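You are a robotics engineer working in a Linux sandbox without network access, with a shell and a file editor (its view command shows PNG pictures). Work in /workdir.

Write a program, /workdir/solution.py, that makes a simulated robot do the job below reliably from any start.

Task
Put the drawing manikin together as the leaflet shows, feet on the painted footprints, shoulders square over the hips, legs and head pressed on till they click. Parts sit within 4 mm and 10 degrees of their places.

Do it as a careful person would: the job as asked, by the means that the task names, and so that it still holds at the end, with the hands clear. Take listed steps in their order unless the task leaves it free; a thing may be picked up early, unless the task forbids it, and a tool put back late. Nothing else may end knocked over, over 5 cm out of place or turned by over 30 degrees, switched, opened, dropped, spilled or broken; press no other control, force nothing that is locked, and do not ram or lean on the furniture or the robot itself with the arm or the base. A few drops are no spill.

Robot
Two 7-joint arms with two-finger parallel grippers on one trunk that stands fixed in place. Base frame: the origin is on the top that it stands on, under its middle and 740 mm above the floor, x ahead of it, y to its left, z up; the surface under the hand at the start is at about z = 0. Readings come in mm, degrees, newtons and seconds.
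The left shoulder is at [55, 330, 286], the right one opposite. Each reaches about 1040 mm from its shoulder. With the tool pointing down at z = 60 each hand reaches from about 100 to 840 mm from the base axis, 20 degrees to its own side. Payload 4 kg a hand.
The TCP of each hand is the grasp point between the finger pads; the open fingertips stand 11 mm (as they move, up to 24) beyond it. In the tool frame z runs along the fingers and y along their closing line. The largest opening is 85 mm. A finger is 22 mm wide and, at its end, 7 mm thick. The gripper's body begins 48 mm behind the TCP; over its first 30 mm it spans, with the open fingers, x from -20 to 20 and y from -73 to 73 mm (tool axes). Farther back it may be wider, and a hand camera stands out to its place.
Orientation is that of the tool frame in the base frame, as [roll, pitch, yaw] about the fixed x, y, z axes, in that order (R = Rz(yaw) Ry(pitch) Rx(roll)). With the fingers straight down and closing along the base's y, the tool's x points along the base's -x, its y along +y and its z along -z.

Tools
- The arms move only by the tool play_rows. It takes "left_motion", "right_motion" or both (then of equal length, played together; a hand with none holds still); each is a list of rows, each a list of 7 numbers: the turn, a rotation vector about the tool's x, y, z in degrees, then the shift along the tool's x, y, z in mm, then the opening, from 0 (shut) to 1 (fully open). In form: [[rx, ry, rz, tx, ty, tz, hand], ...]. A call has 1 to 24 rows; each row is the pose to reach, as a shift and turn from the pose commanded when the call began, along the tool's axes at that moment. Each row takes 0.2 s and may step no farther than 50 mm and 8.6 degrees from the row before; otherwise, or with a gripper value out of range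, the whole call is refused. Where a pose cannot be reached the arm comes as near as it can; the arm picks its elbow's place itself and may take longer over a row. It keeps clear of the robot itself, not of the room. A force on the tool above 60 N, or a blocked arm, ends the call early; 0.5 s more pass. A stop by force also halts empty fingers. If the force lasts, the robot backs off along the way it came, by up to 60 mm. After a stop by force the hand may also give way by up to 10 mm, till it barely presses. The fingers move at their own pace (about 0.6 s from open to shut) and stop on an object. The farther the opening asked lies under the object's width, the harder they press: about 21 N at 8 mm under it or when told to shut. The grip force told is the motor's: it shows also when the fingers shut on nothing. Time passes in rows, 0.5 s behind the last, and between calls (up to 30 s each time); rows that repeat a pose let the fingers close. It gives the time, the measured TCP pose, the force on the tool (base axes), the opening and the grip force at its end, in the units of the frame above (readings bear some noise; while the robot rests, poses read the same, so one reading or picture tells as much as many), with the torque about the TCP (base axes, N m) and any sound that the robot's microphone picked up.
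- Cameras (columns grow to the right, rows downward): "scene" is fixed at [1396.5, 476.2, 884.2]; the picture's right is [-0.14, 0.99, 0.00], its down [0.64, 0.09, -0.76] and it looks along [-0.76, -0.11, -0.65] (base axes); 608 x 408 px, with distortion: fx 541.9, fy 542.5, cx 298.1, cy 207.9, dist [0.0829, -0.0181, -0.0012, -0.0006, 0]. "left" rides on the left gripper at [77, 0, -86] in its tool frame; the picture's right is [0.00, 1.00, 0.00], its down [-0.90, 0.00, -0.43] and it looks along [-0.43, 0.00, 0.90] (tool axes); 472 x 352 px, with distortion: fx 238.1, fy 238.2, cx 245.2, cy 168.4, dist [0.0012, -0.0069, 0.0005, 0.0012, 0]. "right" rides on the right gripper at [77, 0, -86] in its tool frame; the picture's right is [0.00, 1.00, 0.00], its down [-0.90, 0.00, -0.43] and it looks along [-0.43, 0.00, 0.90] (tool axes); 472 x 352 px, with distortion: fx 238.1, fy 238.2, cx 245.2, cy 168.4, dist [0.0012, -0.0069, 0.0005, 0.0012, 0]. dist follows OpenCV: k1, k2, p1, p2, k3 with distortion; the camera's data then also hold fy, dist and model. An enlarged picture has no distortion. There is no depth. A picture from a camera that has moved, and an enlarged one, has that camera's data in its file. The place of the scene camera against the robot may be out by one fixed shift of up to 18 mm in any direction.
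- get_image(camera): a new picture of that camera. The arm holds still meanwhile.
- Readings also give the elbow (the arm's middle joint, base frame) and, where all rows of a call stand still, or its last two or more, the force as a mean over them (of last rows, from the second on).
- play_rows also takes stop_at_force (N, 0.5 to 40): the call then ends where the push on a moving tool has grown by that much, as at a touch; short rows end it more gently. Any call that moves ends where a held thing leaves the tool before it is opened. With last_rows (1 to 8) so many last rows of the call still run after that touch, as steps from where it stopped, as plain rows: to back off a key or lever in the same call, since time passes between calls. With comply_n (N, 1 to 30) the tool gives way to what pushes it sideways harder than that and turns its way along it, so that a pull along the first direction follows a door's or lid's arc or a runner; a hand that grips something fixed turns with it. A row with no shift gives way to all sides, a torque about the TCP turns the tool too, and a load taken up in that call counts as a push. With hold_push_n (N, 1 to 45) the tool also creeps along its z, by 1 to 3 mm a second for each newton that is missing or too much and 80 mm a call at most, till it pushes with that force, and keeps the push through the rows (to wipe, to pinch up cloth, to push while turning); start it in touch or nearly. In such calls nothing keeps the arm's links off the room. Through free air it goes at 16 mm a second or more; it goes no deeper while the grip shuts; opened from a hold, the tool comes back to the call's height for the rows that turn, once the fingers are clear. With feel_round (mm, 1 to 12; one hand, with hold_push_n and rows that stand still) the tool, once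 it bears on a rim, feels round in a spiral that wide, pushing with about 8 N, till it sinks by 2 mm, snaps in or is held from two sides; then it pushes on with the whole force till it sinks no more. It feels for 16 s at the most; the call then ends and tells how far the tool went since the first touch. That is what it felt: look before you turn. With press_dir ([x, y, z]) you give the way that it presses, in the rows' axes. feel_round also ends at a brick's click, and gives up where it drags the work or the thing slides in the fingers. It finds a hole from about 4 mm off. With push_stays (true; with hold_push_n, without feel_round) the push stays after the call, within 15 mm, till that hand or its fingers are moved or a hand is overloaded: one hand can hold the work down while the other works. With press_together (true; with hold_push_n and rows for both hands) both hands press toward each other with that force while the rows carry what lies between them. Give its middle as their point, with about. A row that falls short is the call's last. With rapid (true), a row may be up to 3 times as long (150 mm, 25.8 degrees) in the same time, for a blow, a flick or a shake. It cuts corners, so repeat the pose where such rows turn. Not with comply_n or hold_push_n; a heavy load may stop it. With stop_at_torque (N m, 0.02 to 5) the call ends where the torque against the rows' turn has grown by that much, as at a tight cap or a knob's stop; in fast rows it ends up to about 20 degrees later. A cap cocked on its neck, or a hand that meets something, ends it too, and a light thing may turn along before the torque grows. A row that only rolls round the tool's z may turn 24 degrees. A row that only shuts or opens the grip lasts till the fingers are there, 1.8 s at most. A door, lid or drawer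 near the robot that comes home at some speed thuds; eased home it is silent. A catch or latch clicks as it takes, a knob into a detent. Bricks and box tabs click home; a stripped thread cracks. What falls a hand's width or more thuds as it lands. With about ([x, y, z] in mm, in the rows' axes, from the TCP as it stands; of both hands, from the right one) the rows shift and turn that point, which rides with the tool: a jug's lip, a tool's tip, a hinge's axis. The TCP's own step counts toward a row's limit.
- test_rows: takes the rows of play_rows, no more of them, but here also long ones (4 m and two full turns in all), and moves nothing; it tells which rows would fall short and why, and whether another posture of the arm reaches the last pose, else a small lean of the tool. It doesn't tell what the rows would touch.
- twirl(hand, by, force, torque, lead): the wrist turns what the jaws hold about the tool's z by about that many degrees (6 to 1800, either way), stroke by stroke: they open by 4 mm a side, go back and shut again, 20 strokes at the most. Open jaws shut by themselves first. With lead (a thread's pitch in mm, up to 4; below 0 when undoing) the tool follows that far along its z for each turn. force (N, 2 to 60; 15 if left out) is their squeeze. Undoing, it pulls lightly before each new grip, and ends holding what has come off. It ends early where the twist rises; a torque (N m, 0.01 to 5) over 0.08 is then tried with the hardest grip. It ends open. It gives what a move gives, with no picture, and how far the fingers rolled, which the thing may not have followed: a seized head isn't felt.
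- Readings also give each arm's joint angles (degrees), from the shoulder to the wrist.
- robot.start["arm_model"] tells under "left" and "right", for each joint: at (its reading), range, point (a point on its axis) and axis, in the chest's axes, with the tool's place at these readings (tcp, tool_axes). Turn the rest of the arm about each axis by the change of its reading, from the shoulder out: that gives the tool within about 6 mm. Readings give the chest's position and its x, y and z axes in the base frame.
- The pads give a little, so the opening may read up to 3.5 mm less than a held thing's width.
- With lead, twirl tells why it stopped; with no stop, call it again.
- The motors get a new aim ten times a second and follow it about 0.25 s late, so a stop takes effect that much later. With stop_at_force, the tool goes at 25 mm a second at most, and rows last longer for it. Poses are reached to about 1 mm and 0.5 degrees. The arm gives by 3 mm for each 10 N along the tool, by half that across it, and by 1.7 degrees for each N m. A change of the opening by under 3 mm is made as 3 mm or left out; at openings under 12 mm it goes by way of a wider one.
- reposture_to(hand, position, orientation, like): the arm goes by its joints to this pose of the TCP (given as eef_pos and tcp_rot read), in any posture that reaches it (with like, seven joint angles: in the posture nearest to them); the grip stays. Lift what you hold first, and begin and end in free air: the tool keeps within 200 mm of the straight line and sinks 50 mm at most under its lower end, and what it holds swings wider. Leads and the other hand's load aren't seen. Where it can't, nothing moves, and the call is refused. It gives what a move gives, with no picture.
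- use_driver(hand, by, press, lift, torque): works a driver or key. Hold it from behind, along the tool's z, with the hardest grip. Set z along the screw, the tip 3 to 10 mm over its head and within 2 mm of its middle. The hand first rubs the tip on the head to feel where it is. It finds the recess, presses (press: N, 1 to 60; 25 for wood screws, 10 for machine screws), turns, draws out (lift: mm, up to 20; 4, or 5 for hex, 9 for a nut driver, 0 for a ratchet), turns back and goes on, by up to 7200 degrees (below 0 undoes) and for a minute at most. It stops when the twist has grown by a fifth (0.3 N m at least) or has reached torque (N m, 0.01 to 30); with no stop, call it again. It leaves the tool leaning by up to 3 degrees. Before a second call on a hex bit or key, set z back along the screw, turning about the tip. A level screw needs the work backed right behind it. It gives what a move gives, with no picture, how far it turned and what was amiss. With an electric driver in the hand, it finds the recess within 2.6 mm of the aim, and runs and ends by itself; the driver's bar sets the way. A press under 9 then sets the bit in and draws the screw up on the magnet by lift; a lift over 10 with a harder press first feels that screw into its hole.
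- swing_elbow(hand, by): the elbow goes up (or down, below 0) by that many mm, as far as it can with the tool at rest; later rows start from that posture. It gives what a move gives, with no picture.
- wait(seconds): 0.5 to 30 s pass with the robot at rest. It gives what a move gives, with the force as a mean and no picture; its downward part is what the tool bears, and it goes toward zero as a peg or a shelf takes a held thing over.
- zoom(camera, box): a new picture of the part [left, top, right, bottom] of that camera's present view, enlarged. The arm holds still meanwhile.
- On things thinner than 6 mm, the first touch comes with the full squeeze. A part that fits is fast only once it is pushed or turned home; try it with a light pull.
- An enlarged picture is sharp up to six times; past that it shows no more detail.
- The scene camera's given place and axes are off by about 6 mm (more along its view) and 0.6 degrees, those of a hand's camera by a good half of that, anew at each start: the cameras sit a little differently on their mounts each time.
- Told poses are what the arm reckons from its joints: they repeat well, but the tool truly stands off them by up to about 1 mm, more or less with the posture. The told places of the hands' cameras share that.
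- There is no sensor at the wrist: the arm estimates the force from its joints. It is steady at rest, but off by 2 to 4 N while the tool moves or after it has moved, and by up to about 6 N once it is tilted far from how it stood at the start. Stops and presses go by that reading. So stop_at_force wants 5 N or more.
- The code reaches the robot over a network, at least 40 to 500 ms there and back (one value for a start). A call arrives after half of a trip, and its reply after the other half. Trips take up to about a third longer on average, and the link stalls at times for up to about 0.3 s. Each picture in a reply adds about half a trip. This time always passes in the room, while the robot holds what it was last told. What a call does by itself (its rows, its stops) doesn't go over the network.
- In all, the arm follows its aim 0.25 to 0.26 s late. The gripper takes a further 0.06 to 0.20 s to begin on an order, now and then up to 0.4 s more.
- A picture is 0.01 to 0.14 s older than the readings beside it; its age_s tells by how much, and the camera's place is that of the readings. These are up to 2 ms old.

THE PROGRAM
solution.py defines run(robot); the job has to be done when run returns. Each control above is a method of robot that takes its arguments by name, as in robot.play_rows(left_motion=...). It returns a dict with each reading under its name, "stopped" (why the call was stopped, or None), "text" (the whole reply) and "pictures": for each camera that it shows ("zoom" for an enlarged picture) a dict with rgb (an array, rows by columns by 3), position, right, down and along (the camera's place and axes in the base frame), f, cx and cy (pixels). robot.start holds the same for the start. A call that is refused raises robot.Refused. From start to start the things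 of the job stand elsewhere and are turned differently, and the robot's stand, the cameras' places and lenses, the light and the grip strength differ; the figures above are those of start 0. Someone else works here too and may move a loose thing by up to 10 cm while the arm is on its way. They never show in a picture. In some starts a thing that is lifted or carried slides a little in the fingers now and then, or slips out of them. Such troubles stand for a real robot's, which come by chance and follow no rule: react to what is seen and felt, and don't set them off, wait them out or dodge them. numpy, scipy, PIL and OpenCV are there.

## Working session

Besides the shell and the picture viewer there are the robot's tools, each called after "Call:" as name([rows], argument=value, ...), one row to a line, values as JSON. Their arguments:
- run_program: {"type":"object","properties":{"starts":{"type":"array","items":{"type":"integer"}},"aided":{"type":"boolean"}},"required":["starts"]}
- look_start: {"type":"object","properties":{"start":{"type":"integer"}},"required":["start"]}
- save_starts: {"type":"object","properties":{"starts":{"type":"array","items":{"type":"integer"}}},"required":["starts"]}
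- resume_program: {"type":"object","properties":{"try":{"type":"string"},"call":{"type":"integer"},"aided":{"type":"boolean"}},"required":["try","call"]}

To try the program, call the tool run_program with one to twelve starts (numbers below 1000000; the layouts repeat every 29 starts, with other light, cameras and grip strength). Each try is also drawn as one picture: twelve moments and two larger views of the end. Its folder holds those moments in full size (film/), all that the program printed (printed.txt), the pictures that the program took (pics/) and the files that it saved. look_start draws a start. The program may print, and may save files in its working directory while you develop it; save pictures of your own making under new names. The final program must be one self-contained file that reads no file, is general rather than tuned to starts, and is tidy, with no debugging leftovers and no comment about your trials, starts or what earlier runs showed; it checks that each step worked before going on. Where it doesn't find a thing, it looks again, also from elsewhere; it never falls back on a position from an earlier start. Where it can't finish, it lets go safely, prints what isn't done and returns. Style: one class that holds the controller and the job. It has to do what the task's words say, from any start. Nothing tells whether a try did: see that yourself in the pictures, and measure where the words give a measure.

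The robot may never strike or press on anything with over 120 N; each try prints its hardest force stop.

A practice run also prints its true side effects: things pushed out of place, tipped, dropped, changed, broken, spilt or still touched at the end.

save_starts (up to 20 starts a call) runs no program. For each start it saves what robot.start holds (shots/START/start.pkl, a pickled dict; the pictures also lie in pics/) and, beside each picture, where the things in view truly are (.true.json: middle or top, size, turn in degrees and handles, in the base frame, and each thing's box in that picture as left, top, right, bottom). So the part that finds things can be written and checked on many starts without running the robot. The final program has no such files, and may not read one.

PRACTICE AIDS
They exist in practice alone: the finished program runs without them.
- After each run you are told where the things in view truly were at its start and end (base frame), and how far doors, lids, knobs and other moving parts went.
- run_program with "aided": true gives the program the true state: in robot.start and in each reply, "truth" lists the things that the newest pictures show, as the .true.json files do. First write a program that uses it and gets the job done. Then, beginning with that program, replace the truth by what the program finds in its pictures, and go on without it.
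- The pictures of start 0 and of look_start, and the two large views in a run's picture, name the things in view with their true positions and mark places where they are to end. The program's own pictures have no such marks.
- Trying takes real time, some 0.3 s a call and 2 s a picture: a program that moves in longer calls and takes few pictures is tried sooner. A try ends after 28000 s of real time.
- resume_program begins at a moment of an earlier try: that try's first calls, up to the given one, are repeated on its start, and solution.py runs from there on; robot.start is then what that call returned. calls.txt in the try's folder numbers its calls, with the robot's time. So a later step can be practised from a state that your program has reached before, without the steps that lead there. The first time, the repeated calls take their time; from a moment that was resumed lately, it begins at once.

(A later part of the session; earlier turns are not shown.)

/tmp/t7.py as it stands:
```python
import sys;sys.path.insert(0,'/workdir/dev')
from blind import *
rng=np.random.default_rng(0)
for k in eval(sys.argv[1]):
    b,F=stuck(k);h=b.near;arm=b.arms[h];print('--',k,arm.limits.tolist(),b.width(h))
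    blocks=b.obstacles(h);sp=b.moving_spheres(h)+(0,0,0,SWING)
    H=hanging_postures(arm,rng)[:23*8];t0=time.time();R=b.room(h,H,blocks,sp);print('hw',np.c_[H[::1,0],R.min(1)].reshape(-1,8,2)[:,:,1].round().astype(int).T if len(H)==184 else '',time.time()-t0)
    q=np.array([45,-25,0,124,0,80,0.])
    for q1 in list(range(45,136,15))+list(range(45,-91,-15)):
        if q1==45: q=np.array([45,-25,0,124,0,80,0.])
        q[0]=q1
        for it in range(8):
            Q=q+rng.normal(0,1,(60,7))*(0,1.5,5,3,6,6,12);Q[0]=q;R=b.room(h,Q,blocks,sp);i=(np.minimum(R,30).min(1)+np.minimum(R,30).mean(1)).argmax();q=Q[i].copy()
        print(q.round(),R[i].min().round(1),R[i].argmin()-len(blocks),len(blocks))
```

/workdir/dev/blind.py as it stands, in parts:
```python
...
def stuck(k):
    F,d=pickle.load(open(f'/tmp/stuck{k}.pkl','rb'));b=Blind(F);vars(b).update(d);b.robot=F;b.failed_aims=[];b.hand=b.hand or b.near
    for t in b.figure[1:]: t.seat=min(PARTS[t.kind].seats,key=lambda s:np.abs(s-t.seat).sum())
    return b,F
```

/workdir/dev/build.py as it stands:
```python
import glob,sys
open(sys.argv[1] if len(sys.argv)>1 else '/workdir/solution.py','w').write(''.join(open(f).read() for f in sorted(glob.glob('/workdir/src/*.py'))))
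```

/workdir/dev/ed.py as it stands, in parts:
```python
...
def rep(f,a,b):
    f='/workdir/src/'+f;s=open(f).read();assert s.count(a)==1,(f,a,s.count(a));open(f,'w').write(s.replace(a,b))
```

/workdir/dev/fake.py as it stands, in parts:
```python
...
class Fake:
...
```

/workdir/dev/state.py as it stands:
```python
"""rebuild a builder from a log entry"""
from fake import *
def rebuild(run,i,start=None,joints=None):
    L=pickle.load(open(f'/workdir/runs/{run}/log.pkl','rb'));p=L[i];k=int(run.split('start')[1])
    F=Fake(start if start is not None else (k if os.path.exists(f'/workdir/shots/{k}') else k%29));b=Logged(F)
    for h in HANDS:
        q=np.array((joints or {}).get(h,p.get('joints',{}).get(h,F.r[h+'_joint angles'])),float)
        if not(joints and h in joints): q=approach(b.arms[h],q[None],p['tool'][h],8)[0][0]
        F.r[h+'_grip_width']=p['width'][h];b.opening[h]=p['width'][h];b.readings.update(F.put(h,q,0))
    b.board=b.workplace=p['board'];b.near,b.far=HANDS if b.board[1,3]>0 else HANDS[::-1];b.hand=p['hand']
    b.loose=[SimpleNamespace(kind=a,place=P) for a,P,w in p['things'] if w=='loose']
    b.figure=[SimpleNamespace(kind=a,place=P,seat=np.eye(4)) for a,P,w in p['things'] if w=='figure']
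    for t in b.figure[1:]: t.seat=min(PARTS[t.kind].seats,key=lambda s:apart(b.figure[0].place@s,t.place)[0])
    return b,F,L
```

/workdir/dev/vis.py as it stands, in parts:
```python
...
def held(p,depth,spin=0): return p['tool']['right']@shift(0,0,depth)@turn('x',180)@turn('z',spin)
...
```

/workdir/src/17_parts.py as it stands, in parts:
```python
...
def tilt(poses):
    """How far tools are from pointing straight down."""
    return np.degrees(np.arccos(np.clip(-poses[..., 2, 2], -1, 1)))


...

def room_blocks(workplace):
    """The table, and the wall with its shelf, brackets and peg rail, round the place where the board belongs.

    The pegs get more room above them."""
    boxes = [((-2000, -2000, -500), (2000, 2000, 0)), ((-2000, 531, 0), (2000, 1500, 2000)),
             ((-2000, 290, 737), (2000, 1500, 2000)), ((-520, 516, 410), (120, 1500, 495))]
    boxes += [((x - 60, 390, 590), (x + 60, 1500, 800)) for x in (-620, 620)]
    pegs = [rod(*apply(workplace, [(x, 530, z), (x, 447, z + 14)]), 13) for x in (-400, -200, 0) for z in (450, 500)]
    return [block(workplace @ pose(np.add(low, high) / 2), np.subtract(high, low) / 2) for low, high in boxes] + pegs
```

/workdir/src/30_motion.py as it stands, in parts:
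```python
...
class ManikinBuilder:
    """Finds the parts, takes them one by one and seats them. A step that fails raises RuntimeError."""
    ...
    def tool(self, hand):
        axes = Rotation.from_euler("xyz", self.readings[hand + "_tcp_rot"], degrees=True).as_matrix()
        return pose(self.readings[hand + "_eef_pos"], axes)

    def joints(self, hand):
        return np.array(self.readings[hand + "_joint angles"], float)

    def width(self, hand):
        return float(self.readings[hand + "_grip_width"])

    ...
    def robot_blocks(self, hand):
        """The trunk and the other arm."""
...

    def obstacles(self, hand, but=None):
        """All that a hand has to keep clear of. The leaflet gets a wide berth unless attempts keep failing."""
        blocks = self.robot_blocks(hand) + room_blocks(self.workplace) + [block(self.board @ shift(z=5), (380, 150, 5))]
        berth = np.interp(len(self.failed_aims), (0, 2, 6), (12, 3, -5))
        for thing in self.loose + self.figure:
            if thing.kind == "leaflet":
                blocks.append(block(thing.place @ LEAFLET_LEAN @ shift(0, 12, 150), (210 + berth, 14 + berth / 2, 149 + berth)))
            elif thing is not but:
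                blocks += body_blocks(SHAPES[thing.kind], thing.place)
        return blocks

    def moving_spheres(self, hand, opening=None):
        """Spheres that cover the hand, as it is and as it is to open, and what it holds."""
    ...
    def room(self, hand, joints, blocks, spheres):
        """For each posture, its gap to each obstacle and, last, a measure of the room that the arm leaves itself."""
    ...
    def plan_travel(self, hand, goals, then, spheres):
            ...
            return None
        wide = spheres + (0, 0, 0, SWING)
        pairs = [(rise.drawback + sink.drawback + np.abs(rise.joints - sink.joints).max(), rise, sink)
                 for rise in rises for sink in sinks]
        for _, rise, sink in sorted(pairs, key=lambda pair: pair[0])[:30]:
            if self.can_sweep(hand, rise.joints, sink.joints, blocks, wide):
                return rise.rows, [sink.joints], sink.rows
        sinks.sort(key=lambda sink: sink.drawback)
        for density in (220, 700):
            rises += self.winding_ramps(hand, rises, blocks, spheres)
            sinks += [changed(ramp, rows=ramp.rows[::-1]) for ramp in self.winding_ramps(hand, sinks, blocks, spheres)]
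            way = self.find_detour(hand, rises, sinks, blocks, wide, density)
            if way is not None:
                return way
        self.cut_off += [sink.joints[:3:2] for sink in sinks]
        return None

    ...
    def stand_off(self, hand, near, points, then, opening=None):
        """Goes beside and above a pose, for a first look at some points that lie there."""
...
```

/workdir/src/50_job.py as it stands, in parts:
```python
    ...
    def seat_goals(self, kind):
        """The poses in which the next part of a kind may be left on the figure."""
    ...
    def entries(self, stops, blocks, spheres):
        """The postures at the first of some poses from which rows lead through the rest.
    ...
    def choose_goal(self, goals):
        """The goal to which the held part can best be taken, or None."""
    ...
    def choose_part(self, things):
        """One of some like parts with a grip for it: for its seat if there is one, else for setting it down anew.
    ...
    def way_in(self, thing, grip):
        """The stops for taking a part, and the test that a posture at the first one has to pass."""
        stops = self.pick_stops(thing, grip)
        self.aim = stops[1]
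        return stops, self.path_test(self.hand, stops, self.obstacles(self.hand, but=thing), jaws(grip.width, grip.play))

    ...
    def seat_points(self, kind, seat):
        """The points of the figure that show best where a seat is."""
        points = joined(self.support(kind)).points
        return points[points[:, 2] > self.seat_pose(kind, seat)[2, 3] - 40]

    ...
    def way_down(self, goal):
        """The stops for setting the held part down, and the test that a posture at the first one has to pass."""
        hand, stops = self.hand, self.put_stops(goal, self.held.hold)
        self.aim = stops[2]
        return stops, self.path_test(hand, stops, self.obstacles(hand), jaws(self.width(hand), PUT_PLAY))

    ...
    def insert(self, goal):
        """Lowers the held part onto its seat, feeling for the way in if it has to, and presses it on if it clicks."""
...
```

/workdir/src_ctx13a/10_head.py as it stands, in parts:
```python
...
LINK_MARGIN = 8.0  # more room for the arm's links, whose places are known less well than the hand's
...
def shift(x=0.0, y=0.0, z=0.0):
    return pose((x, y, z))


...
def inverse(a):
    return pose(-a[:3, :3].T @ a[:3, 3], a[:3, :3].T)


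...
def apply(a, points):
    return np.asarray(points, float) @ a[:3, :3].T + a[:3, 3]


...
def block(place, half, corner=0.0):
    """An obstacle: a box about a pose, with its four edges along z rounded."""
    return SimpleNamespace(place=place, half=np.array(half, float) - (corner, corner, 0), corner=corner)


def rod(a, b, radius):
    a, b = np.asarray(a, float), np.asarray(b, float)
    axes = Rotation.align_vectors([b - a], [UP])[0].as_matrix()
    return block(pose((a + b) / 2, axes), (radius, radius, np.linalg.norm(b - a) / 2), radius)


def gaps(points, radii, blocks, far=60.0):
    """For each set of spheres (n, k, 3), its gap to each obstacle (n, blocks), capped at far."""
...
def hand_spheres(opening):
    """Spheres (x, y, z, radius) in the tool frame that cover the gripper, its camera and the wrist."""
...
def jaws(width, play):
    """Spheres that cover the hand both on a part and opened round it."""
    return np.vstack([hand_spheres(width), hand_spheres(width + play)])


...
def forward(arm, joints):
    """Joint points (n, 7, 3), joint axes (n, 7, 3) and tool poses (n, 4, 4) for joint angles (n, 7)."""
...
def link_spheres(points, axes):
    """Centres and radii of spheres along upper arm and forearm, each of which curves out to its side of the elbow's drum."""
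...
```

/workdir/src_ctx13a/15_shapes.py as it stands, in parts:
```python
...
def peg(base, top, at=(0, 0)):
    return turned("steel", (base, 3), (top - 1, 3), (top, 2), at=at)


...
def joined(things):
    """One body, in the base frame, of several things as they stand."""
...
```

```bash
cd /workdir/dev; cat > /tmp/s2.py <<'E'
import sys; sys.path.insert(0,'/workdir/dev')
from blind import *
import __main__; __main__.Blind=Blind
np.set_printoptions(precision=1,suppress=True,linewidth=160)
G=ManikinBuilder.obstacles.__globals__;full=G['room_blocks']
for name,keep in (('all',range(12)),('no upper pegs',[0,1,2,3,4,5,6,8,10]),('no 7',[i for i in range(12) if i!=7]),('no 9',[i for i in range(12) if i!=9]),('no 11',range(11))):
    G['room_blocks']=lambda w:[full(w)[i] for i in keep]
    b,F=stuck(2);b.cut_off=[];b.hand=b.near;b.failed_aims=[shift(z=2000)]*2
    t=[t for t in b.loose if t.kind=='neck'][0]
    t,g=b.choose_part([t]);stops,p=b.way_in(t,g);t0=time.time()
    try: b.stand_off(b.near,stops[0],joined([t]).points,p,g.width+g.play);print(name,'ok',b.joints(b.near))
    except RuntimeError as e: print(name,e)
print([apply(b.workplace,(x,447,514)).round() for x in (-400,-200,0)],b.arms[b.near].shoulder,b.arms[b.near].limits.tolist())
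E
OMP_NUM_THREADS=1 python3 /tmp/s2.py; grep -n -E 'Trying|reposture|plan' ../runs/025_start176/detail.txt | tail -12 | cut -c1-200; ls ../runs | grep -E '039|040'
```

```text
plan stand_off ['neck'] None 32; all the arm finds no way there
plan stand_off ['neck'] 4 16; no upper pegs ok [ 115.8  -48.1  128.7   92.1   41.8   60.7 -129.2]
plan stand_off ['neck'] None 33; no 7 the arm finds no way there
plan stand_off ['neck'] 5 16; no 9 ok [ 132.9  -39.2  161.    91.4   15.2   51.9 -107.4]
plan stand_off ['neck'] None 32; no 11 the arm finds no way there
[array([-149.,  360.,  514.]), array([ -7., 502., 514.]), array([134., 643., 514.])] [ 59.8 330.1 285.7] [[-175.0, 175.0], [-126.0, 0.0], [-175.0, 175.0], [2.0, 145.0], [-175.0, 175.0], [-117.0, 117.0], [-175.0, 175.0]]
539:Trying again: no arm is to be found.
577:Trying again: no arm is to be found.
614:Trying again: no arm is to be found.
651:Trying again: no arm is to be found.
688:Trying again: no arm is to be found.
726:Trying again: no arm is to be found.
764:Trying again: no arm is to be found.
801:Trying again: no arm is to be found.
838:Trying again: no arm is to be found.
886:Trying again: the arm is not where it was.
908:Trying again: the arm has left the fingers.
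1034:Trying again: the arm finds no way there.
039_start1
040_start1
```

```bash
cd /workdir; ls runs/035_start2 runs/040_start1; grep -n reposture runs/035_start2/calls.txt | tail -4 | cut -c1-330; sed -n 1,80p dev/exp.py | cut -c1-220; cat runs/040_start1/printed.txt | cut -c1-200 | head -30; ls -t /tmp/*.py dev/*.py | head -20
```

```text
runs/035_start2:
calls.txt
detail.txt
film
film.png
log.pkl
pics
printed.txt
solution.py

runs/040_start1:
calls.txt
film
film.png
pics
printed.txt
probe.pkl
solution.py
352:352 862.8 s reposture_to
353:353 865.5 s reposture_to
354:354 868.2 s reposture_to
355:355 870.5 s reposture_to
"""truth-aided development subclass with logging"""
import pickle,time,glob,sys,traceback
for f in sorted(glob.glob('/workdir/src/*.py')): 
    pass
SRC=''.join(open(f).read() for f in sorted(glob.glob('/workdir/src/*.py')))
open('/tmp/built_%d.py'%__import__('os').getpid(),'w').write(SRC)
exec(compile(SRC,'/tmp/built_%d.py'%__import__('os').getpid(),'exec'))
np.set_printoptions(precision=1,suppress=True,linewidth=170)
def down(p,yaw,tilt=0): return pose(p)@turn('z',yaw)@turn('y',tilt)@turn('x',180)
def kind_of(t): return t['name'].split()[-1]
def true_pose(t):
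    k=kind_of(t);P=pose([*t['centre'][:2],t['foot_top_z'][0]])@turn('z',t['yaw'])
    if k=='leg': P=P@shift(0,9.9,0)
    if k=='arm': P=pose([*t['centre'][:2],135.3])@turn('z',t['yaw'])@shift(-11.4,0,0)@turn('y',3)
    if k=='leaflet': P=P@shift(0,-96.5,0)
    return P
class Logged(ManikinBuilder):
    quiet=False
    def __init__(s,robot):
        super().__init__(robot);s.log=[];s.t0=time.time()
    def call(s,name,**k):
        r=super().call(name,**k)
        if name=='zoom': s.pic=dict(r['pictures']['zoom']);s.pic['truth']=r.get('truth');return r
        h=k.get('hand') or ('left' if 'left_motion' in k else 'right')
        if 'clock' in r and not s.quiet:
            opt={a:b for a,b in k.items() if not a.endswith('motion') and a not in('hand','position','orientation','like','press_dir')}
            print(f"{r['clock']:6.1f}",name[:4],h[0],len(k.get(h+'_motion',[])),opt or '',s.tool(h)[:3,3],'q',np.round(s.joints(h)).astype(int),'F',np.array(r[h+'_contact_force']),'w',s.width(h),r.get(h+'_gripper_force')
        return r
    def look(s,hand,*a,**k):
        v=super().look(hand,*a,**k);p=s.pic
        p.update(tag=sys._getframe(1).f_code.co_name,hand=hand,tool={h:s.tool(h) for h in HANDS},joints={h:s.joints(h) for h in HANDS},width={h:s.width(h) for h in HANDS},mount=s.mount[hand],grey=s.grey.get(hand),board=s
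                 things=[(t.kind,t.place.copy(),w) for w,l in(('loose',s.loose),('figure',s.figure),('held',[s.held] if s.held else [])) for t in l],clock=s.readings['clock'])
        s.log.append(p);return v
    def measure(s,views,things,pivot,doubt,*a,**k):
        m,share=super().measure(views,things,pivot,doubt,*a,**k);d=inverse(pivot)@m@pivot
        if not s.quiet and sys._getframe(1).f_code.co_name!='refine': print('       fit',sys._getframe(1).f_code.co_name,len(s.log)-1,[t.kind for t in things],d[:3,3],Rotation.from_matrix(d[:3,:3]).as_rotvec(degrees=True
        return m,share
    def identify(s,hand,view,spot,known=None):
        t0=time.time();t,wood=super().identify(hand,view,spot,known);presumed=[known] if known else [];s.log[-1].update(spot=spot,presumed=[(p.kind,p.place.copy()) for p in presumed],missing=s.sought(),found=t and (t.kin
        print('       identify',len(s.log)-1,apply(inverse(s.board),spot).round(),[p.kind for p in presumed],'->',t and (t.kind,apply(inverse(s.board)@t.place,SHAPES[t.kind].centre),t.place[2,:3].round(2).tolist(),round(
    def choose_grip(s,thing,goals):
        t0=time.time();g=super().choose_grip(thing,goals)
        print('===== grip',thing.kind,len(goals),g and ('cost',round(g.cost),'width',g.width,'at',g.tool[:3,3],'z',g.tool[:3,2],'y',g.tool[:3,1],'tilt',round(float(tilt(thing.place@g.tool)))),round(time.time()-t0,1));ret
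    def report(s):
        print('BOARD',s.board[:2,3],round(heading(s.board),1),'mounts',[((s.mount[h]-CAMERA_MOUNT)[:3,3],round(float(s.mount_share[h]),2)) for h in HANDS])
        for t in s.loose:
            P=SHAPES[t.kind].points;print('LOOSE',t.kind,apply(t.place,(P.min(0)+P.max(0))/2),'yaw',round(heading(t.place)),'tilt',round(float(np.degrees(np.arccos(np.clip(t.place[2,2],-1,1))))))
    def save(s): pickle.dump(s.log,open('log.pkl','wb'))
class X(Logged):
    def from_truth(s):
        T=s.robot.start['truth'];b=[t for t in T if kind_of(t)=='board'][0];s.board=pose([*b['centre'][:2],0])@turn('z',b['yaw'])
        s.loose=[SimpleNamespace(kind=kind_of(t),place=true_pose(t)) for t in T if kind_of(t) not in('board','plinth')]
        s.loose.append(SimpleNamespace(kind='rack',place=s.board@shift(250,80,10)))
        s.figure=[SimpleNamespace(kind='plinth',place=s.board@shift(0,30,10))]
        s.near,s.far=HANDS if s.board[1,3]>0 else HANDS[::-1]
R True
[110.2 -58.3 127.5 100. ] upper arm leant on something, up to 21 N elbow [-154.8  412.7  511.1] wall 44 peg 35 rail 29
[103.7 -41.9 124.  100.2] upper arm leant on something, up to 22 N elbow [-70.4 408.7 602.4] wall 47 peg 28 rail 70
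[ 98.9 -38.6 124.3 100. ] upper arm leant on something, up to 41 N elbow [-43.5 417.7 617.8] wall 37 peg 30 rail 71
[ 95.6 -38.  128.2 100.1] upper arm leant on something, up to 32 N elbow [-32.8 427.7 620.4] wall 27 peg 27 rail 65
[ 88.3 -38.1 123.5 100. ] upper arm leant on something, up to 19 N elbow [-12.  453.3 620.1] wall 2 peg 21 rail 49
[ 82.1 -36.5 123.1 100.1] False elbow [ 13.8 464.9 627.1] wall -9 peg 29 rail 46
[ 75.2 -32.7 122.6 100. ] False elbow [ 49.1 462.9 642.7] wall -8 peg 51 rail 46
[110.  -31.   84.9 100. ] False elbow [-21.9 357.  649.7] wall 114 peg 81 rail 135
[105.1 -58.6  85.8 100. ] False elbow [-139.8  445.4  510.3] wall 30 peg 12 rail 15
[100.1 -45.7  85.5  99.9] upper arm leant on something, up to 8 N elbow [-75.5 438.4 584.1] wall 31 peg 7 rail 45
[ 95.1 -38.3  85.2  99.9] upper arm leant on something, up to 29 N elbow [-29.1 433.4 619.9] wall 32 peg 26 rail 67
[ 90.1 -36.5  85.3  99.8] upper arm leant on something, up to 15 N elbow [ -7.3 443.  627.7] wall 20 peg 29 rail 64
[ 84.2 -36.4  85.5 100. ] upper arm leant on something, up to 18 N elbow [ 11.  460.3 628.2] wall -0 peg 29 rail 52
[ 77.2 -35.3  85.7  99.9] upper arm leant on something, up to 13 N elbow [ 38.  473.3 632.8] wall -16 peg 39 rail 45
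/tmp/built_14846.py
/tmp/s2.py
/tmp/built_14824.py
/tmp/built_14785.py
/tmp/built_14769.py
/tmp/built_14493.py
/tmp/built_14491.py
/tmp/built_14488.py
/tmp/built_14429.py
/tmp/built_14427.py
dev/t7.py
/tmp/built_13895.py
/tmp/built_13876.py
dev/t6.py
/tmp/built_13855.py
dev/dead.py
/tmp/built_13821.py
/tmp/built_13778.py
dev/t5.py
/tmp/built_13760.py
```

```bash
cd /workdir/dev; cat > /tmp/s2.py <<'E'
import sys; sys.path.insert(0,'/workdir/dev')
from blind import *
import __main__; __main__.Blind=Blind
np.set_printoptions(precision=1,suppress=True,linewidth=160)
G=ManikinBuilder.obstacles.__globals__;full=G['room_blocks']
G['room_blocks']=lambda w:[full(w)[i] for i in range(12) if i!=9]
b,F=stuck(2);b.cut_off=[];b.hand=b.near;b.failed_aims=[shift(z=2000)]*2
t=[t for t in b.loose if t.kind=='neck'][0]
t,g=b.choose_part([t]);stops,p=b.way_in(t,g);t0=time.time()
route=[];orig=b.reposture
def rp(h,j): route.append((b.joints(h),j));return orig(h,j)
b.reposture=rp
b.stand_off(b.near,stops[0],joined([t]).points,p,g.width+g.play)
G['room_blocks']=full
bl=b.obstacles(b.near);sp=hand_spheres(20)
for a,c in route:
    Q=np.linspace(a,c,30);r=b.room(b.near,Q,bl,sp);i=r[:,17].argmin()
    print(a.round(),'->',c.round(),'peg',r[i,17].round(),'at',Q[i,:4].round(),[(int(k),round(float(r.min(0)[k]))) for k in np.argsort(r.min(0))[:4]],forward(b.arms[b.near],c[None])[2][0,:3,3])
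# room for folded arm
arm=b.arms[b.near]
for j2 in (20,22,24,26,28,30,33):
    out=[]
    for j1 in range(30,150,10):
        q=np.array([[j1,-j2,0,123,0,30,0]],float);q[0,2]=180*0
        pts,ax,_=forward(arm,q);c,rad=link_spheres(pts,ax);keep=np.r_[0:12,18:37]
        gg=gaps(c[:,keep],rad[keep]+LINK_MARGIN,full(b.workplace))[0];out.append(f'{gg.argmin()}:{gg.min():.0f}')
    print(j2,out)
E
OMP_NUM_THREADS=1 python3 /tmp/s2.py
```

```text
plan stand_off ['neck'] 5 17; [-118.  -32.  -75.   90.  -31.   98.   -5.] -> [-30. -26.   0. 123.   0.  82. -45.] peg 60.0 at [-118.  -32.  -75.   90.] [(1, 10), (10, 13), (61, 53), (2, 60)] [173.7 394.2 314.9]
[-30. -26.   0. 123.   0.  82. -45.] -> [ 45. -26.   0. 123.   0.  82. -65.] peg 14.0 at [ 45. -26.   0. 123.] [(9, 10), (17, 14), (10, 14), (15, 22)] [151.2 236.8 314.9]
[ 45. -26.   0. 123.   0.  82. -65.] -> [ 80. -31.  42. 117.  20.  87. -75.] peg -13.0 at [ 67. -29.  26. 119.] [(17, -13), (9, 9), (16, 11), (10, 14)] [254.5 321.4 324.1]
[ 80. -31.  42. 117.  20.  87. -75.] -> [ 87. -33.  79.  98.  33.  89. -85.] peg -5.0 at [ 80. -31.  42. 117.] [(17, -5), (16, 15), (10, 17), (9, 18)] [367.8 490.8 332.2]
[ 87. -33.  79.  98.  33.  89. -85.] -> [ 132.  -33.  159.   85.   13.   64. -105.] peg 5.0 at [ 87. -33.  79.  98.] [(17, 5), (10, 17), (9, 18), (16, 22)] [485.  601.1 190. ]
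20 ['2:-1', '2:-1', '2:-1', '2:-1', '2:-1', '2:-1', '2:-1', '2:-1', '2:-1', '2:-1', '2:-1', '2:2']
22 ['2:4', '2:4', '2:4', '2:4', '2:4', '2:4', '2:4', '2:4', '2:4', '2:4', '2:4', '2:7']
24 ['2:10', '2:10', '2:10', '9:8', '2:10', '2:10', '2:10', '2:10', '2:10', '2:10', '2:10', '2:13']
26 ['1:7', '1:10', '9:6', '9:-2', '9:1', '9:12', '2:16', '2:16', '2:16', '2:16', '2:16', '2:19']
28 ['1:-6', '1:-3', '1:-2', '9:-11', '9:-8', '9:4', '9:20', '2:23', '2:23', '2:23', '2:23', '2:25']
30 ['1:-19', '1:-16', '1:-15', '9:-20', '9:-17', '9:-4', '9:14', '2:30', '2:30', '2:30', '2:30', '2:32']
33 ['1:-37', '1:-35', '1:-34', '1:-34', '9:-31', '9:-15', '9:7', '9:32', '2:41', '2:41', '2:41', '2:43']
```

```bash
cd /workdir/dev; cat ../runs/040_start1/solution.py | head -50; cat t7.py | head -40
```

```text
import sys; sys.path.insert(0,'/workdir/dev')
from exp import *
def run(robot):
    b=X(robot);b.from_truth();b.workplace=b.board;b.hand='right';B=b.board;b.quiet=True;arm=b.arms['right'];out=[]
    q=np.array([104,-33,127,100,-38,89,-53.]);T=forward(arm,q[None])[2][0]
    b.set_grip('right',26)
    print('R',b.visit('right',[T],lambda goal:(lambda j,slack=0:np.abs(j-q).max(1)<22)))
    blocks=b.obstacles('right')
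    for q3 in (127,85):
      for q1 in (110,105,100,95,90,84,77):
        q=np.array([q1,-31,q3,100,-38,89,-53.]);b.reposture('right',q);hit=False
        for q2 in np.arange(-32,-60,-1.0):
            q[1]=q2;P,A,T=forward(arm,q[None]);c,r=link_spheres(P,A);hs=hand_spheres(26)
            rest=min(gaps(c[:,12:18],r[12:18],blocks).min(),gaps(carry(T,hs[:,:3]),hs[:,3],blocks).min())
            if rest<12: break
            b.turn_joints('right',q)
            if 'leant' in b.readings['text']: hit=True;break
        j=b.joints('right');P,A,T=forward(arm,j[None]);c,r=link_spheres(P,A);G=gaps(c,r,room_blocks(B),200.)[0]
        print(j[:4],hit and [l for l in b.readings['text'].split('\n') if 'leant' in l][0][10:],'elbow',apply(inverse(B),P[0,3]),'wall %.0f peg %.0f rail %.0f'%(G[1],G[-1],G[3]));out.append((j,hit))
        q[1]=-31;b.reposture('right',q)
    pickle.dump((out,B),open('probe.pkl','wb'))
from dead import *
import io,contextlib,collections
from state import rebuild
b,F,L=rebuild('038_start6',159);P=[t for t in b.loose if t.kind=='head'][0].place;k,kind=6,'head'
with contextlib.redirect_stdout(io.StringIO()):
    b,F=setup(k,kind);c,G=setup(k,kind);c.work_with(c.far)
b.failed_aims=c.failed_aims=[shift(z=999)]*3
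print(b.arms['right'].limits)
for x in (b,c):
    t=[t for t in x.loose if t.kind==kind][0];t.place=P;blocks=x.obstacles(x.hand,but=t);cnt=collections.Counter()
    for g in x.usable_grips(t,blocks):
        stops=x.pick_stops(t,g);sp=jaws(g.width,g.play);why=None
        if hand_gap(np.array(stops),sp,blocks).min()<=.3: why='handgap %s'%(hand_gap(np.array(stops),sp,blocks)<=.3)
        elif not len(postures(x.arms[x.hand],stops[0])): why='no posture'
        else:
            path=[p for a,b_ in zip(stops,stops[1:]) for p in between(a,b_,step=30)]
            room,_=x.path_room(x.hand,postures(x.arms[x.hand],stops[0]),path,blocks,sp);m=room.min(0);i=m.min(1).argmax();j=m[i].argmin()
            why='room %d %s'%(j,apply(inverse(x.board),blocks[j].place[:3,3]).round() if j<len(blocks) else 'self')+' %d'%(m[i,j]//5*5)
        cnt[(float(g.width),round(float(tilt(P@g.tool))),why)]+=1
    for a in cnt.items(): print(x.hand,a)
```

```bash
cd /workdir/dev; cat > /tmp/s3.py <<'E'
import sys; sys.path.insert(0,'/workdir/dev')
from fake import *
F=Fake(1);arm=F.arms['right']
out,B=pickle.load(open('/workdir/runs/040_start1/probe.pkl','rb'))
for j,hit in out:
    P,A,T=forward(arm,j[None]);c,r=link_spheres(P,A);G=gaps(c,r,room_blocks(B),200.)[0]
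    print(j[:3].round(),hit,'upper peg gap',G[11].round(1),'lower',G[10].round(1),'wall',G[1].round(1))
# closest past passages to the upper pegs, from logged runs
import re,glob,os
res=[]
for d in sorted(glob.glob('/workdir/runs/0[23]*_start*')):
    if not os.path.exists(d+'/detail.txt'): continue
    k=int(d.split('start')[1])%29;F=Fake(k);bl=room_blocks(F.board);last={};best=(99,)
    for line in open(d+'/detail.txt'):
        m=re.match(r'\s*([\d.]+) (repo|play) ([lr]) .* q \[([^\]]*)\]',line)
        if not m: continue
        h='left' if m[3]=='l' else 'right';q=np.array(m[4].split(),float)
        if h in last and m[2]=='repo':
            Q=np.linspace(last[h],q,12);P,A,T=forward(F.arms[h],Q);c,r=link_spheres(P,A);g=gaps(c,r,bl[7::2],99.).min(1)
            if g.min()<12: res.append((round(float(g.min()),1),d[14:],Q[g.argmin(),:4].round().tolist(),'leant' in line or 'stop' in line.lower().split(' q ')[1]))
        last[h]=q
for r in sorted(res)[:45]: print(r)
print(len(res))
E
OMP_NUM_THREADS=1 python3 /tmp/s3.py
```

```text
[110. -58. 128.] True upper peg gap 49.0 lower 34.7 wall 43.9
[104. -42. 124.] True upper peg gap 9.7 lower 28.4 wall 46.6
[ 99. -39. 124.] True upper peg gap 4.0 lower 29.7 wall 37.1
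[ 96. -38. 128.] True upper peg gap -3.1 lower 27.2 wall 27.3
[ 88. -38. 124.] True upper peg gap -15.5 lower 21.2 wall 2.0
[ 82. -36. 123.] False upper peg gap -2.4 lower 28.9 wall -9.3
[ 75. -33. 123.] False upper peg gap 25.0 lower 50.9 wall -7.9
[110. -31.  85.] False upper peg gap 62.5 lower 80.7 wall 113.8
[105. -59.  86.] False upper peg gap 27.8 lower 11.8 wall 30.0
[100. -46.  86.] True upper peg gap -10.4 lower 7.1 wall 31.1
[ 95. -38.  85.] True upper peg gap -2.4 lower 25.9 wall 32.1
[ 90. -36.  85.] True upper peg gap -5.1 lower 29.4 wall 19.6
[ 84. -36.  86.] True upper peg gap -7.4 lower 29.2 wall -0.3
[ 77. -35.  86.] True upper peg gap 7.9 lower 39.2 wall -15.6
ADDED neck
(-6.5, '025_start182', [109.0, -47.0, 111.0, 89.0], False)
(-6.1, '025_start186', [110.0, -53.0, 107.0, 102.0], True)
(-5.1, '035_start2', [73.0, -30.0, 34.0, 118.0], False)
(-4.0, '032_start189', [67.0, -29.0, 34.0, 125.0], False)
(-4.0, '035_start2', [76.0, -31.0, 42.0, 117.0], False)
(-3.4, '033_start191', [66.0, -29.0, 24.0, 123.0], False)
(-3.4, '038_start17', [73.0, -30.0, 23.0, 115.0], False)
(-2.8, '033_start197', [76.0, -31.0, 30.0, 117.0], False)
(-2.8, '037_start206', [65.0, -28.0, 18.0, 117.0], False)
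(-2.4, '025_start176', [92.0, -38.0, 132.0, 109.0], False)
(-2.2, '025_start176', [65.0, -28.0, 23.0, 114.0], False)
(-1.6, '035_start0', [75.0, -30.0, 43.0, 111.0], False)
(-1.4, '025_start176', [81.0, -33.0, 44.0, 132.0], False)
(-1.0, '033_start197', [68.0, -28.0, 24.0, 117.0], False)
(-0.7, '025_start176', [92.0, -38.0, 131.0, 109.0], False)
(-0.7, '025_start176', [92.0, -38.0, 131.0, 109.0], False)
(-0.7, '025_start176', [92.0, -38.0, 131.0, 109.0], False)
(-0.6, '033_start197', [104.0, -45.0, 71.0, 100.0], False)
(-0.5, '037_start224', [65.0, -28.0, 23.0, 117.0], False)
(-0.0, '037_start206', [65.0, -28.0, 30.0, 118.0], False)
(0.3, '037_start206', [67.0, -28.0, 33.0, 118.0], False)
(0.8, '035_start0', [65.0, -28.0, 28.0, 119.0], False)
(1.2, '035_start0', [64.0, -27.0, 11.0, 124.0], False)
(1.6, '033_start191', [77.0, -30.0, 37.0, 123.0], False)
(2.1, '037_start210', [74.0, -29.0, 32.0, 114.0], False)
(2.3, '031_start174', [70.0, -28.0, 45.0, 105.0], False)
(3.6, '038_start17', [66.0, -27.0, 19.0, 114.0], False)
(3.6, '038_start17', [66.0, -27.0, 19.0, 114.0], False)
(4.4, '025_start176', [63.0, -27.0, 21.0, 132.0], False)
(4.6, '035_start2', [62.0, -27.0, 17.0, 118.0], False)
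(4.8, '037_start203', [63.0, -27.0, 22.0, 117.0], False)
(5.9, '025_start176', [103.0, -43.0, 101.0, 100.0], False)
(5.9, '025_start176', [103.0, -43.0, 101.0, 100.0], False)
(6.3, '025_start176', [64.0, -26.0, 20.0, 123.0], False)
(6.4, '035_start0', [75.0, -28.0, 17.0, 124.0], False)
(7.1, '038_start17', [66.0, -26.0, 31.0, 119.0], False)
(7.2, '033_start197', [62.0, -26.0, 17.0, 119.0], False)
(7.4, '035_start2', [57.0, -26.0, -2.0, 123.0], False)
(7.9, '035_start2', [68.0, -26.0, 37.0, 130.0], False)
(8.0, '033_start197', [111.0, -50.0, 86.0, 91.0], False)
(8.3, '038_start17', [4.0, -29.0, -35.0, 122.0], False)
(8.5, '025_start176', [65.0, -26.0, 17.0, 116.0], False)
(8.6, '031_start174', [59.0, -26.0, 26.0, 115.0], False)
(8.7, '025_start176', [76.0, -28.0, 32.0, 114.0], False)
(8.8, '038_start17', [56.0, -26.0, 6.0, 124.0], False)
58
```

```bash
cd /workdir/dev; pkill -f blind.py; grep -E 'END|STUCK|^--' /tmp/blind_?.txt | cut -c1-120 | tail -22; python3 - <<'E'
from ed import *
rep('17_parts.py','def room_blocks(workplace):','def room_blocks(workplace, headroom):')
rep('17_parts.py','''    The pegs get more room above them."""''','''    headroom: the radius of the room that is left free above each peg."""''')
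rep('17_parts.py','''    pegs = [rod(*apply(workplace, [(x, 530, z), (x, 447, z + 14)]), 13) for x in (-400, -200, 0) for z in (450, 500)]''',
'''    pegs = [rod(*apply(workplace, [(x, 530, z), (x, 447, z + 14)]), radius)
            for x in (-400, -200, 0) for z, radius in ((450, 13), (500, headroom))]''')
rep('30_motion.py','def obstacles(self, hand, but=None):','def obstacles(self, hand, but=None, headroom=13):')
rep('30_motion.py','''        blocks = self.robot_blocks(hand) + room_blocks(self.workplace) + [block(self.board @ shift(z=5), (380, 150, 5))]
''','''        blocks = self.robot_blocks(hand) + room_blocks(self.workplace, headroom)
        blocks.append(block(self.board @ shift(z=5), (380, 150, 5)))
''')
rep('30_motion.py','''        for density in (220, 700):
''','''        for density, headroom in ((220, 13), (400, 3), (700, -4)):
            blocks = self.obstacles(hand, headroom=headroom)
''')
E
cat ed.py; grep -n 'room_blocks' *.py ../src/*.py | cut -c1-140
```

```text
/tmp/blind_a.txt:-- 10 grip leg (222, 45); FAKE seated leg [-0.  0. -1.] -0.0
/tmp/blind_a.txt:END 403.5 cpu 109 rep 35 seated 9
/tmp/blind_a.txt:-- 16 grip leg None; FAKE seated leg [-0. -0. -1.] 0.0
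/tmp/blind_a.txt:END 315.1 cpu 85 rep 9 seated 9
/tmp/blind_a.txt:-- 0 FAKE seated leg [-0.  0. -1.] -0.0
/tmp/blind_a.txt:END 307.7 cpu 120 rep 14 seated 9
/tmp/blind_a.txt:-- 5 FAKE seated leg [ 0.  0. -1.] 0.0
/tmp/blind_a.txt:END 303.2 cpu 100 rep 14 seated 9
/tmp/blind_a.txt:-- 8 FAKE seated leg [-0.  0. -1.] 0.0
/tmp/blind_a.txt:END 344.3 cpu 169 rep 27 seated 9
/tmp/blind_b.txt:-- 6 FAKE seated leg [-0.  -0.1 -1. ] 0.0
/tmp/blind_b.txt:END 287.9 cpu 83 rep 9 seated 9
/tmp/blind_b.txt:-- 12 grip leg None; FAKE seated leg [-0.  0. -1.] 0.0
/tmp/blind_b.txt:END 487.8 cpu 204 rep 51 seated 9
/tmp/blind_b.txt:-- 25 grip leg (239, 44); plan stand_off ['leg'] 4 8; FAKE seated leg [-0.  0. -1.] 0.0
/tmp/blind_b.txt:END 421.3 cpu 104 rep 48 seated 9
/tmp/blind_b.txt:-- 3 plan stand_off ['leg'] 3 8; FAKE seated leg [-0.  0. -1.] -0.0
/tmp/blind_b.txt:END 381.7 cpu 246 rep 26 seated 9
/tmp/blind_b.txt:-- 7 grip leg (119, 0); plan stand_off ['leg'] None 17; Trying again: the arm finds no way there.
/tmp/blind_b.txt:END 305.7 cpu 202 rep 16 seated 9
/tmp/blind_b.txt:-- 9 FAKE seated leg [-0.  0. -1.] -0.0
/tmp/blind_b.txt:END 302.4 cpu 101 rep 13 seated 9
def sub(f,a,b,new):
    f='/workdir/src/'+f;s=open(f).read();i=s.index(a);j=s.index(b,i) if b else len(s);open(f,'w').write(s[:i]+new+s[j:])
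def rep(f,a,b):
    f='/workdir/src/'+f;s=open(f).read();assert s.count(a)==1,(f,a,s.count(a));open(f,'w').write(s.replace(a,b))
../src/17_parts.py:77:def room_blocks(workplace, headroom):
../src/30_motion.py:76:        blocks = self.robot_blocks(hand) + room_blocks(self.workplace, headroom)
```

```bash
cd /workdir/dev; export OMP_NUM_THREADS=1; (python3 -u blind.py "[2,0,11,14,17,19,21,23,27,1,24]" > /tmp/blind_a.txt 2>&1 &) ; (python3 -u blind.py "[3,12,7,13,15,18,20,22,26,28,62]" > /tmp/blind_b.txt 2>&1 &); sleep 560; grep -E 'END|STUCK|Trying|^--' /tmp/blind_?.txt | cut -c1-170
```

```text
/tmp/blind_a.txt:-- 2 grip leg (280, 60); plan stand_off ['leg'] 10 8; plan stand_off ['leg'] 5 16; FAKE seated leg [ 0.  0. -1.] 0.0
/tmp/blind_a.txt:END 410.8 cpu 122 rep 45 seated 9
/tmp/blind_a.txt:-- 0 FAKE seated leg [-0.  0. -1.] -0.0
/tmp/blind_a.txt:END 332.7 cpu 112 rep 25 seated 9
/tmp/blind_a.txt:-- 11 grip leg None; FAKE seated leg [ 0.  0. -1.] -0.0
/tmp/blind_a.txt:grip leg None; plan stand_off ['leg'] None 18; Trying again: the arm finds no way there.
/tmp/blind_a.txt:grip ball (195, 15); plan stand_off ['ball'] None 20; Trying again: the arm finds no way there.
/tmp/blind_a.txt:END 432.5 cpu 149 rep 46 seated 9
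/tmp/blind_a.txt:-- 14 grip leg (144, 15); FAKE seated leg [-0. -0. -1.] 0.0
/tmp/blind_a.txt:END 338.1 cpu 67 rep 22 seated 9
/tmp/blind_a.txt:-- 17 grip leg (98, 0); plan stand_off ['leg'] 4 14; FAKE seated leg [-0. -0. -1.] -0.0
/tmp/blind_a.txt:END 295.8 cpu 66 rep 11 seated 9
/tmp/blind_a.txt:-- 19 FAKE seated leg [-0.  0. -1.] 0.0
/tmp/blind_b.txt:-- 3 plan stand_off ['leg'] 3 8; FAKE seated leg [-0.  0. -1.] -0.0
/tmp/blind_b.txt:END 394.9 cpu 152 rep 33 seated 9
/tmp/blind_b.txt:-- 12 grip leg None; FAKE seated leg [-0.  0. -1.] 0.0
/tmp/blind_b.txt:grip head (200, 60); plan stand_off ['head'] 8 20; plan stand_off ['head'] None 24; Trying again: the arm finds no way there.
/tmp/blind_b.txt:END 501.7 cpu 176 rep 55 seated 9
/tmp/blind_b.txt:-- 7 grip leg (119, 0); plan stand_off ['leg'] 4 19; FAKE seated leg [-0. -0. -1.] 0.0
/tmp/blind_b.txt:END 336.1 cpu 84 rep 23 seated 9
/tmp/blind_b.txt:-- 13 grip leg None; FAKE seated leg [-0.  0. -1.] 0.0
/tmp/blind_b.txt:END 441.2 cpu 90 rep 45 seated 9
/tmp/blind_b.txt:-- 15 FAKE seated leg [-0.  0. -1.] 0.0
```

```bash
cd /workdir; python3 dev/build.py; sleep 570; grep -E 'END|STUCK|Trying|^--' /tmp/blind_?.txt | cut -c1-150 | sed -n '13,26p;36,70p'
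```

```text
/tmp/blind_a.txt:-- 19 FAKE seated leg [-0.  0. -1.] 0.0
/tmp/blind_a.txt:END 315.1 cpu 73 rep 18 seated 9
/tmp/blind_a.txt:-- 21 FAKE seated leg [ 0. -0. -1.] -0.0
/tmp/blind_a.txt:END 330.0 cpu 77 rep 20 seated 9
/tmp/blind_a.txt:-- 23 grip leg (170, 44); FAKE seated leg [-0.  0. -1.] -0.0
/tmp/blind_a.txt:END 317.6 cpu 68 rep 15 seated 9
/tmp/blind_a.txt:-- 27 grip leg (100, 0); FAKE seated leg [-0.  0. -1.] 0.0
/tmp/blind_a.txt:END 355.5 cpu 75 rep 26 seated 9
/tmp/blind_a.txt:-- 1 FAKE seated leg [-0. -0. -1.] -0.0
/tmp/blind_a.txt:END 397.7 cpu 115 rep 40 seated 9
/tmp/blind_a.txt:-- 24 grip leg None; FAKE seated leg [-0.  0. -1.] -0.0
/tmp/blind_a.txt:END 363.4 cpu 133 rep 22 seated 9
/tmp/blind_b.txt:-- 3 plan stand_off ['leg'] 3 8; FAKE seated leg [-0.  0. -1.] -0.0
/tmp/blind_b.txt:END 394.9 cpu 152 rep 33 seated 9
/tmp/blind_b.txt:-- 18 grip leg (127, 0); FAKE seated leg [-0.  0. -1.] 0.0
/tmp/blind_b.txt:END 364.3 cpu 88 rep 32 seated 9
/tmp/blind_b.txt:-- 20 ADDED neck
/tmp/blind_b.txt:END 300.0 cpu 58 rep 15 seated 9
/tmp/blind_b.txt:-- 22 grip leg (111, 15); FAKE seated leg [ 0.  0. -1.] -0.0
/tmp/blind_b.txt:END 280.3 cpu 61 rep 8 seated 9
/tmp/blind_b.txt:-- 26 FAKE seated leg [-0.  0. -1.] 0.0
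/tmp/blind_b.txt:grip leg (105, 0); plan stand_off ['leg'] 5 13; plan stand_off ['leg'] None 12; Trying again: the arm finds no way there.
/tmp/blind_b.txt:plan stand_off ['leg'] None 11; Trying again: the arm finds no way there.
/tmp/blind_b.txt:plan stand_off ['leg'] None 12; Trying again: the arm finds no way there.
/tmp/blind_b.txt:plan stand_off ['leg'] None 18; Trying again: the arm finds no way there.
/tmp/blind_b.txt:plan stand_off ['leg'] None 19; Trying again: the arm finds no way there.
/tmp/blind_b.txt:plan stand_off ['leg'] None 19; Trying again: the arm finds no way there.
/tmp/blind_b.txt:END 557.4 cpu 245 rep 56 seated 9
/tmp/blind_b.txt:-- 28 grip leg (119, 30); FAKE seated leg [-0.  0. -1.] 0.0
/tmp/blind_b.txt:END 314.9 cpu 106 rep 17 seated 9
/tmp/blind_b.txt:-- 62 FAKE seated leg [ 0. -0. -1.] 0.0
```

```bash
cd /workdir/dev; sed -n '/^-- 26/,/^END/p' /tmp/blind_b.txt | cut -c1-200; tail -3 /tmp/blind_b.txt | cut -c1-150; NF=1 OMP_NUM_THREADS=1 python3 -u blind.py "[26]" | cut -c1-200; cat > /tmp/s2.py <<'E'
import sys; sys.path.insert(0,'/workdir/dev')
from blind import *
import __main__; __main__.Blind=Blind
np.set_printoptions(precision=1,suppress=True,linewidth=160)
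b,F=stuck(26);b.cut_off=[];h=b.near
print(h,b.hand,b.held and b.held.kind,'q',b.joints(h).round(),b.tool(h)[:3,3],tilt(b.tool(h)))
bl=b.obstacles(h);r=b.room(h,b.joints(h)[None],bl,b.moving_spheres(h))[0];print([(int(k),round(float(r[k]))) for k in np.argsort(r)[:6]],len(bl))
for t in b.loose: print(t.kind,apply(inverse(b.board),t.place[:3,3]))
E
OMP_NUM_THREADS=1 python3 /tmp/s2.py
```

```text
-- 26 FAKE seated leg [-0.  0. -1.] 0.0
grip leg (105, 0); plan stand_off ['leg'] 5 13; plan stand_off ['leg'] None 12; Trying again: the arm finds no way there.
FAKE set down leg [-218.4  100.4   10. ] [0. 0. 1.]
plan stand_off ['leg'] None 11; Trying again: the arm finds no way there.
FAKE set down leg [-218.4  100.4   10. ] [-0.  0.  1.]
plan stand_off ['leg'] None 12; Trying again: the arm finds no way there.
FAKE set down leg [-218.4  100.4   10. ] [0. 0. 1.]
plan stand_off ['leg'] None 18; Trying again: the arm finds no way there.
FAKE set down leg [-218.4  100.4   10. ] [-0.  0.  1.]
plan stand_off ['leg'] None 19; Trying again: the arm finds no way there.
FAKE set down leg [-218.4  100.5   10. ] [ 0. -0.  1.]
plan stand_off ['leg'] None 19; Trying again: the arm finds no way there.
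FAKE set down leg [-218.4  100.5   10. ] [-0.  0.  1.]
plan stand_off ['leg'] 9 12; FAKE seated leg [-0. -0. -1.] -0.0
FAKE seated hips [ 0.  0. -1.] 0.0
FAKE seated ball [ 0.  0. -1.] 150.0
FAKE seated chest [ 0. -0. -1.] 0.0
grip arm (103, 3); FAKE seated arm [ 0. -0. -1.] -0.0
FAKE seated arm [-0. -0. -1.] -0.0
grip neck (92, 0); FAKE seated neck [ 0.  0. -1.] -120.0
FAKE seated head [-0. -0. -1.] -150.0
The manikin is put together.
END 557.4 cpu 245 rep 56 seated 9
END 314.9 cpu 106 rep 17 seated 9
-- 62 FAKE seated leg [ 0. -0. -1.] 0.0
FAKE seated leg [ 0.  0. -1.] 0.0
-- 26 FAKE seated leg [-0.  0. -1.] 0.0
grip leg (105, 0); plan stand_off ['leg'] 5 13; plan stand_off ['leg'] None 12; Trying again: the arm finds no way there.
STUCK leg END 84.2 cpu 41 rep 12 seated 1
right right leg q [ 164.  -70. -101.   32.  109. -101.   17.] [ 656.3 -654.8  165.1] 0.0
[(28, 7), (20, 36), (54, 39), (8, 46), (21, 58), (4, 60)] 54
hips [-355.7  -20.5   10. ]
ball [-96.9  77.1  10. ]
chest [-169.7 -138.6   10. ]
neck [  20.5 -160.5    0. ]
head [248.2 -75.7  10. ]
leaflet [-17.9 225.8   0. ]
rack [250.  80.  10.]
arm [269.1  80.  135.3]
arm [230.9  80.  135.3]
```

```bash
cd /workdir/dev; cat > /tmp/s2.py <<'E'
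import sys; sys.path.insert(0,'/workdir/dev')
from blind import *
import __main__; __main__.Blind=Blind
np.set_printoptions(precision=1,suppress=True,linewidth=160)
from scipy.sparse.csgraph import connected_components
for nf in (0,6):
    b,F=stuck(26);b.cut_off=[];h=b.near;b.failed_aims=[shift(z=2000)]*nf
    goal=b.choose_goal(b.seat_goals('leg'));stops,p=b.way_down(goal)
    print('hold tilt',tilt(stops[0]),'entries',b.entries(stops,b.obstacles(h),jaws(b.width(h),6))[:,:4].round().tolist()[:10])
    od=b.find_detour
    def fd(hand,rises,sinks,blocks,spheres,density):
        w=od(hand,rises,sinks,blocks,spheres,density)
        print(' density',density,'rises',len(rises),[r.joints[:4].round().tolist() for r in rises[:9]],'sinks',len(sinks),sinks[0].joints.round(),'->',w and [q.round().tolist() for q in w[1]]);return w
    b.find_detour=fd
    try: b.stand_off(h,stops[0],b.seat_points('leg',goal.seat),p);print('ok',b.joints(h))
    except RuntimeError as e: print(e)
E
OMP_NUM_THREADS=1 python3 /tmp/s2.py;  tail -3 /tmp/blind_b.txt | cut -c1-150
```

```text
hold tilt 0.0 entries [[-129.0, -57.0, -76.0, 113.0], [-128.0, -49.0, -84.0, 113.0], [-128.0, -40.0, -93.0, 113.0], [-130.0, -32.0, -104.0, 113.0], [-137.0, -24.0, -118.0, 113.0], [146.0, -17.0, 142.0, 115.0], [130.0, -24.0, 118.0, 116.0], [124.0, -33.0, 103.0, 116.0], [-129.0, -57.0, -76.0, 113.0], [-128.0, -49.0, -84.0, 113.0]]
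 density 220 rises 12 [[164.0, -70.0, -101.0, 32.0], [166.0, -66.0, -99.0, 35.0], [166.0, -63.0, -98.0, 35.0], [167.0, -58.0, -97.0, 35.0], [166.0, -53.0, -96.0, 54.0], [166.0, -57.0, -97.0, 47.0], [166.0, -60.0, -98.0, 43.0], [165.0, -63.0, -99.0, 35.0], [166.0, -65.0, -99.0, 34.0]] sinks 237 [-117.  -34.  -85.   95.  -34.   88. -160.] -> None
 density 400 rises 20 [[164.0, -70.0, -101.0, 32.0], [166.0, -66.0, -99.0, 35.0], [166.0, -63.0, -98.0, 35.0], [167.0, -58.0, -97.0, 35.0], [166.0, -53.0, -96.0, 54.0], [166.0, -57.0, -97.0, 47.0], [166.0, -60.0, -98.0, 43.0], [165.0, -63.0, -99.0, 35.0], [166.0, -65.0, -99.0, 34.0]] sinks 269 [-117.  -34.  -85.   95.  -34.   88. -160.] -> None
 density 700 rises 28 [[164.0, -70.0, -101.0, 32.0], [166.0, -66.0, -99.0, 35.0], [166.0, -63.0, -98.0, 35.0], [167.0, -58.0, -97.0, 35.0], [166.0, -53.0, -96.0, 54.0], [166.0, -57.0, -97.0, 47.0], [166.0, -60.0, -98.0, 43.0], [165.0, -63.0, -99.0, 35.0], [166.0, -65.0, -99.0, 34.0]] sinks 301 [-117.  -34.  -85.   95.  -34.   88. -160.] -> None
plan stand_off ['leg'] None 16; the arm finds no way there
hold tilt 0.0 entries [[-129.0, -57.0, -76.0, 113.0], [-128.0, -49.0, -84.0, 113.0], [-128.0, -40.0, -93.0, 113.0], [-130.0, -32.0, -104.0, 113.0], [-137.0, -24.0, -118.0, 113.0], [146.0, -17.0, 142.0, 115.0], [130.0, -24.0, 118.0, 116.0], [124.0, -33.0, 103.0, 116.0], [123.0, -42.0, 93.0, 116.0], [124.0, -51.0, 84.0, 116.0]]
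 density 220 rises 12 [[164.0, -70.0, -101.0, 32.0], [166.0, -66.0, -99.0, 35.0], [166.0, -63.0, -98.0, 35.0], [167.0, -58.0, -97.0, 35.0], [165.0, -53.0, -96.0, 49.0], [165.0, -57.0, -96.0, 49.0], [165.0, -61.0, -97.0, 43.0], [166.0, -63.0, -99.0, 37.0], [165.0, -65.0, -99.0, 34.0]] sinks 332 [-117.  -34.  -85.   95.  -34.   88. -160.] -> None
 density 400 rises 20 [[164.0, -70.0, -101.0, 32.0], [166.0, -66.0, -99.0, 35.0], [166.0, -63.0, -98.0, 35.0], [167.0, -58.0, -97.0, 35.0], [165.0, -53.0, -96.0, 49.0], [165.0, -57.0, -96.0, 49.0], [165.0, -61.0, -97.0, 43.0], [166.0, -63.0, -99.0, 37.0], [165.0, -65.0, -99.0, 34.0]] sinks 364 [-117.  -34.  -85.   95.  -34.   88. -160.] -> None
 density 700 rises 28 [[164.0, -70.0, -101.0, 32.0], [166.0, -66.0, -99.0, 35.0], [166.0, -63.0, -98.0, 35.0], [167.0, -58.0, -97.0, 35.0], [165.0, -53.0, -96.0, 49.0], [165.0, -57.0, -96.0, 49.0], [165.0, -61.0, -97.0, 43.0], [166.0, -63.0, -99.0, 37.0], [165.0, -65.0, -99.0, 34.0]] sinks 396 [-117.  -34.  -85.   95.  -34.   88. -160.] -> None
plan stand_off ['leg'] None 14; the arm finds no way there
FAKE seated head [-0. -0. -1.] -180.0
The manikin is put together.
END 397.1 cpu 118 rep 37 seated 9
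```

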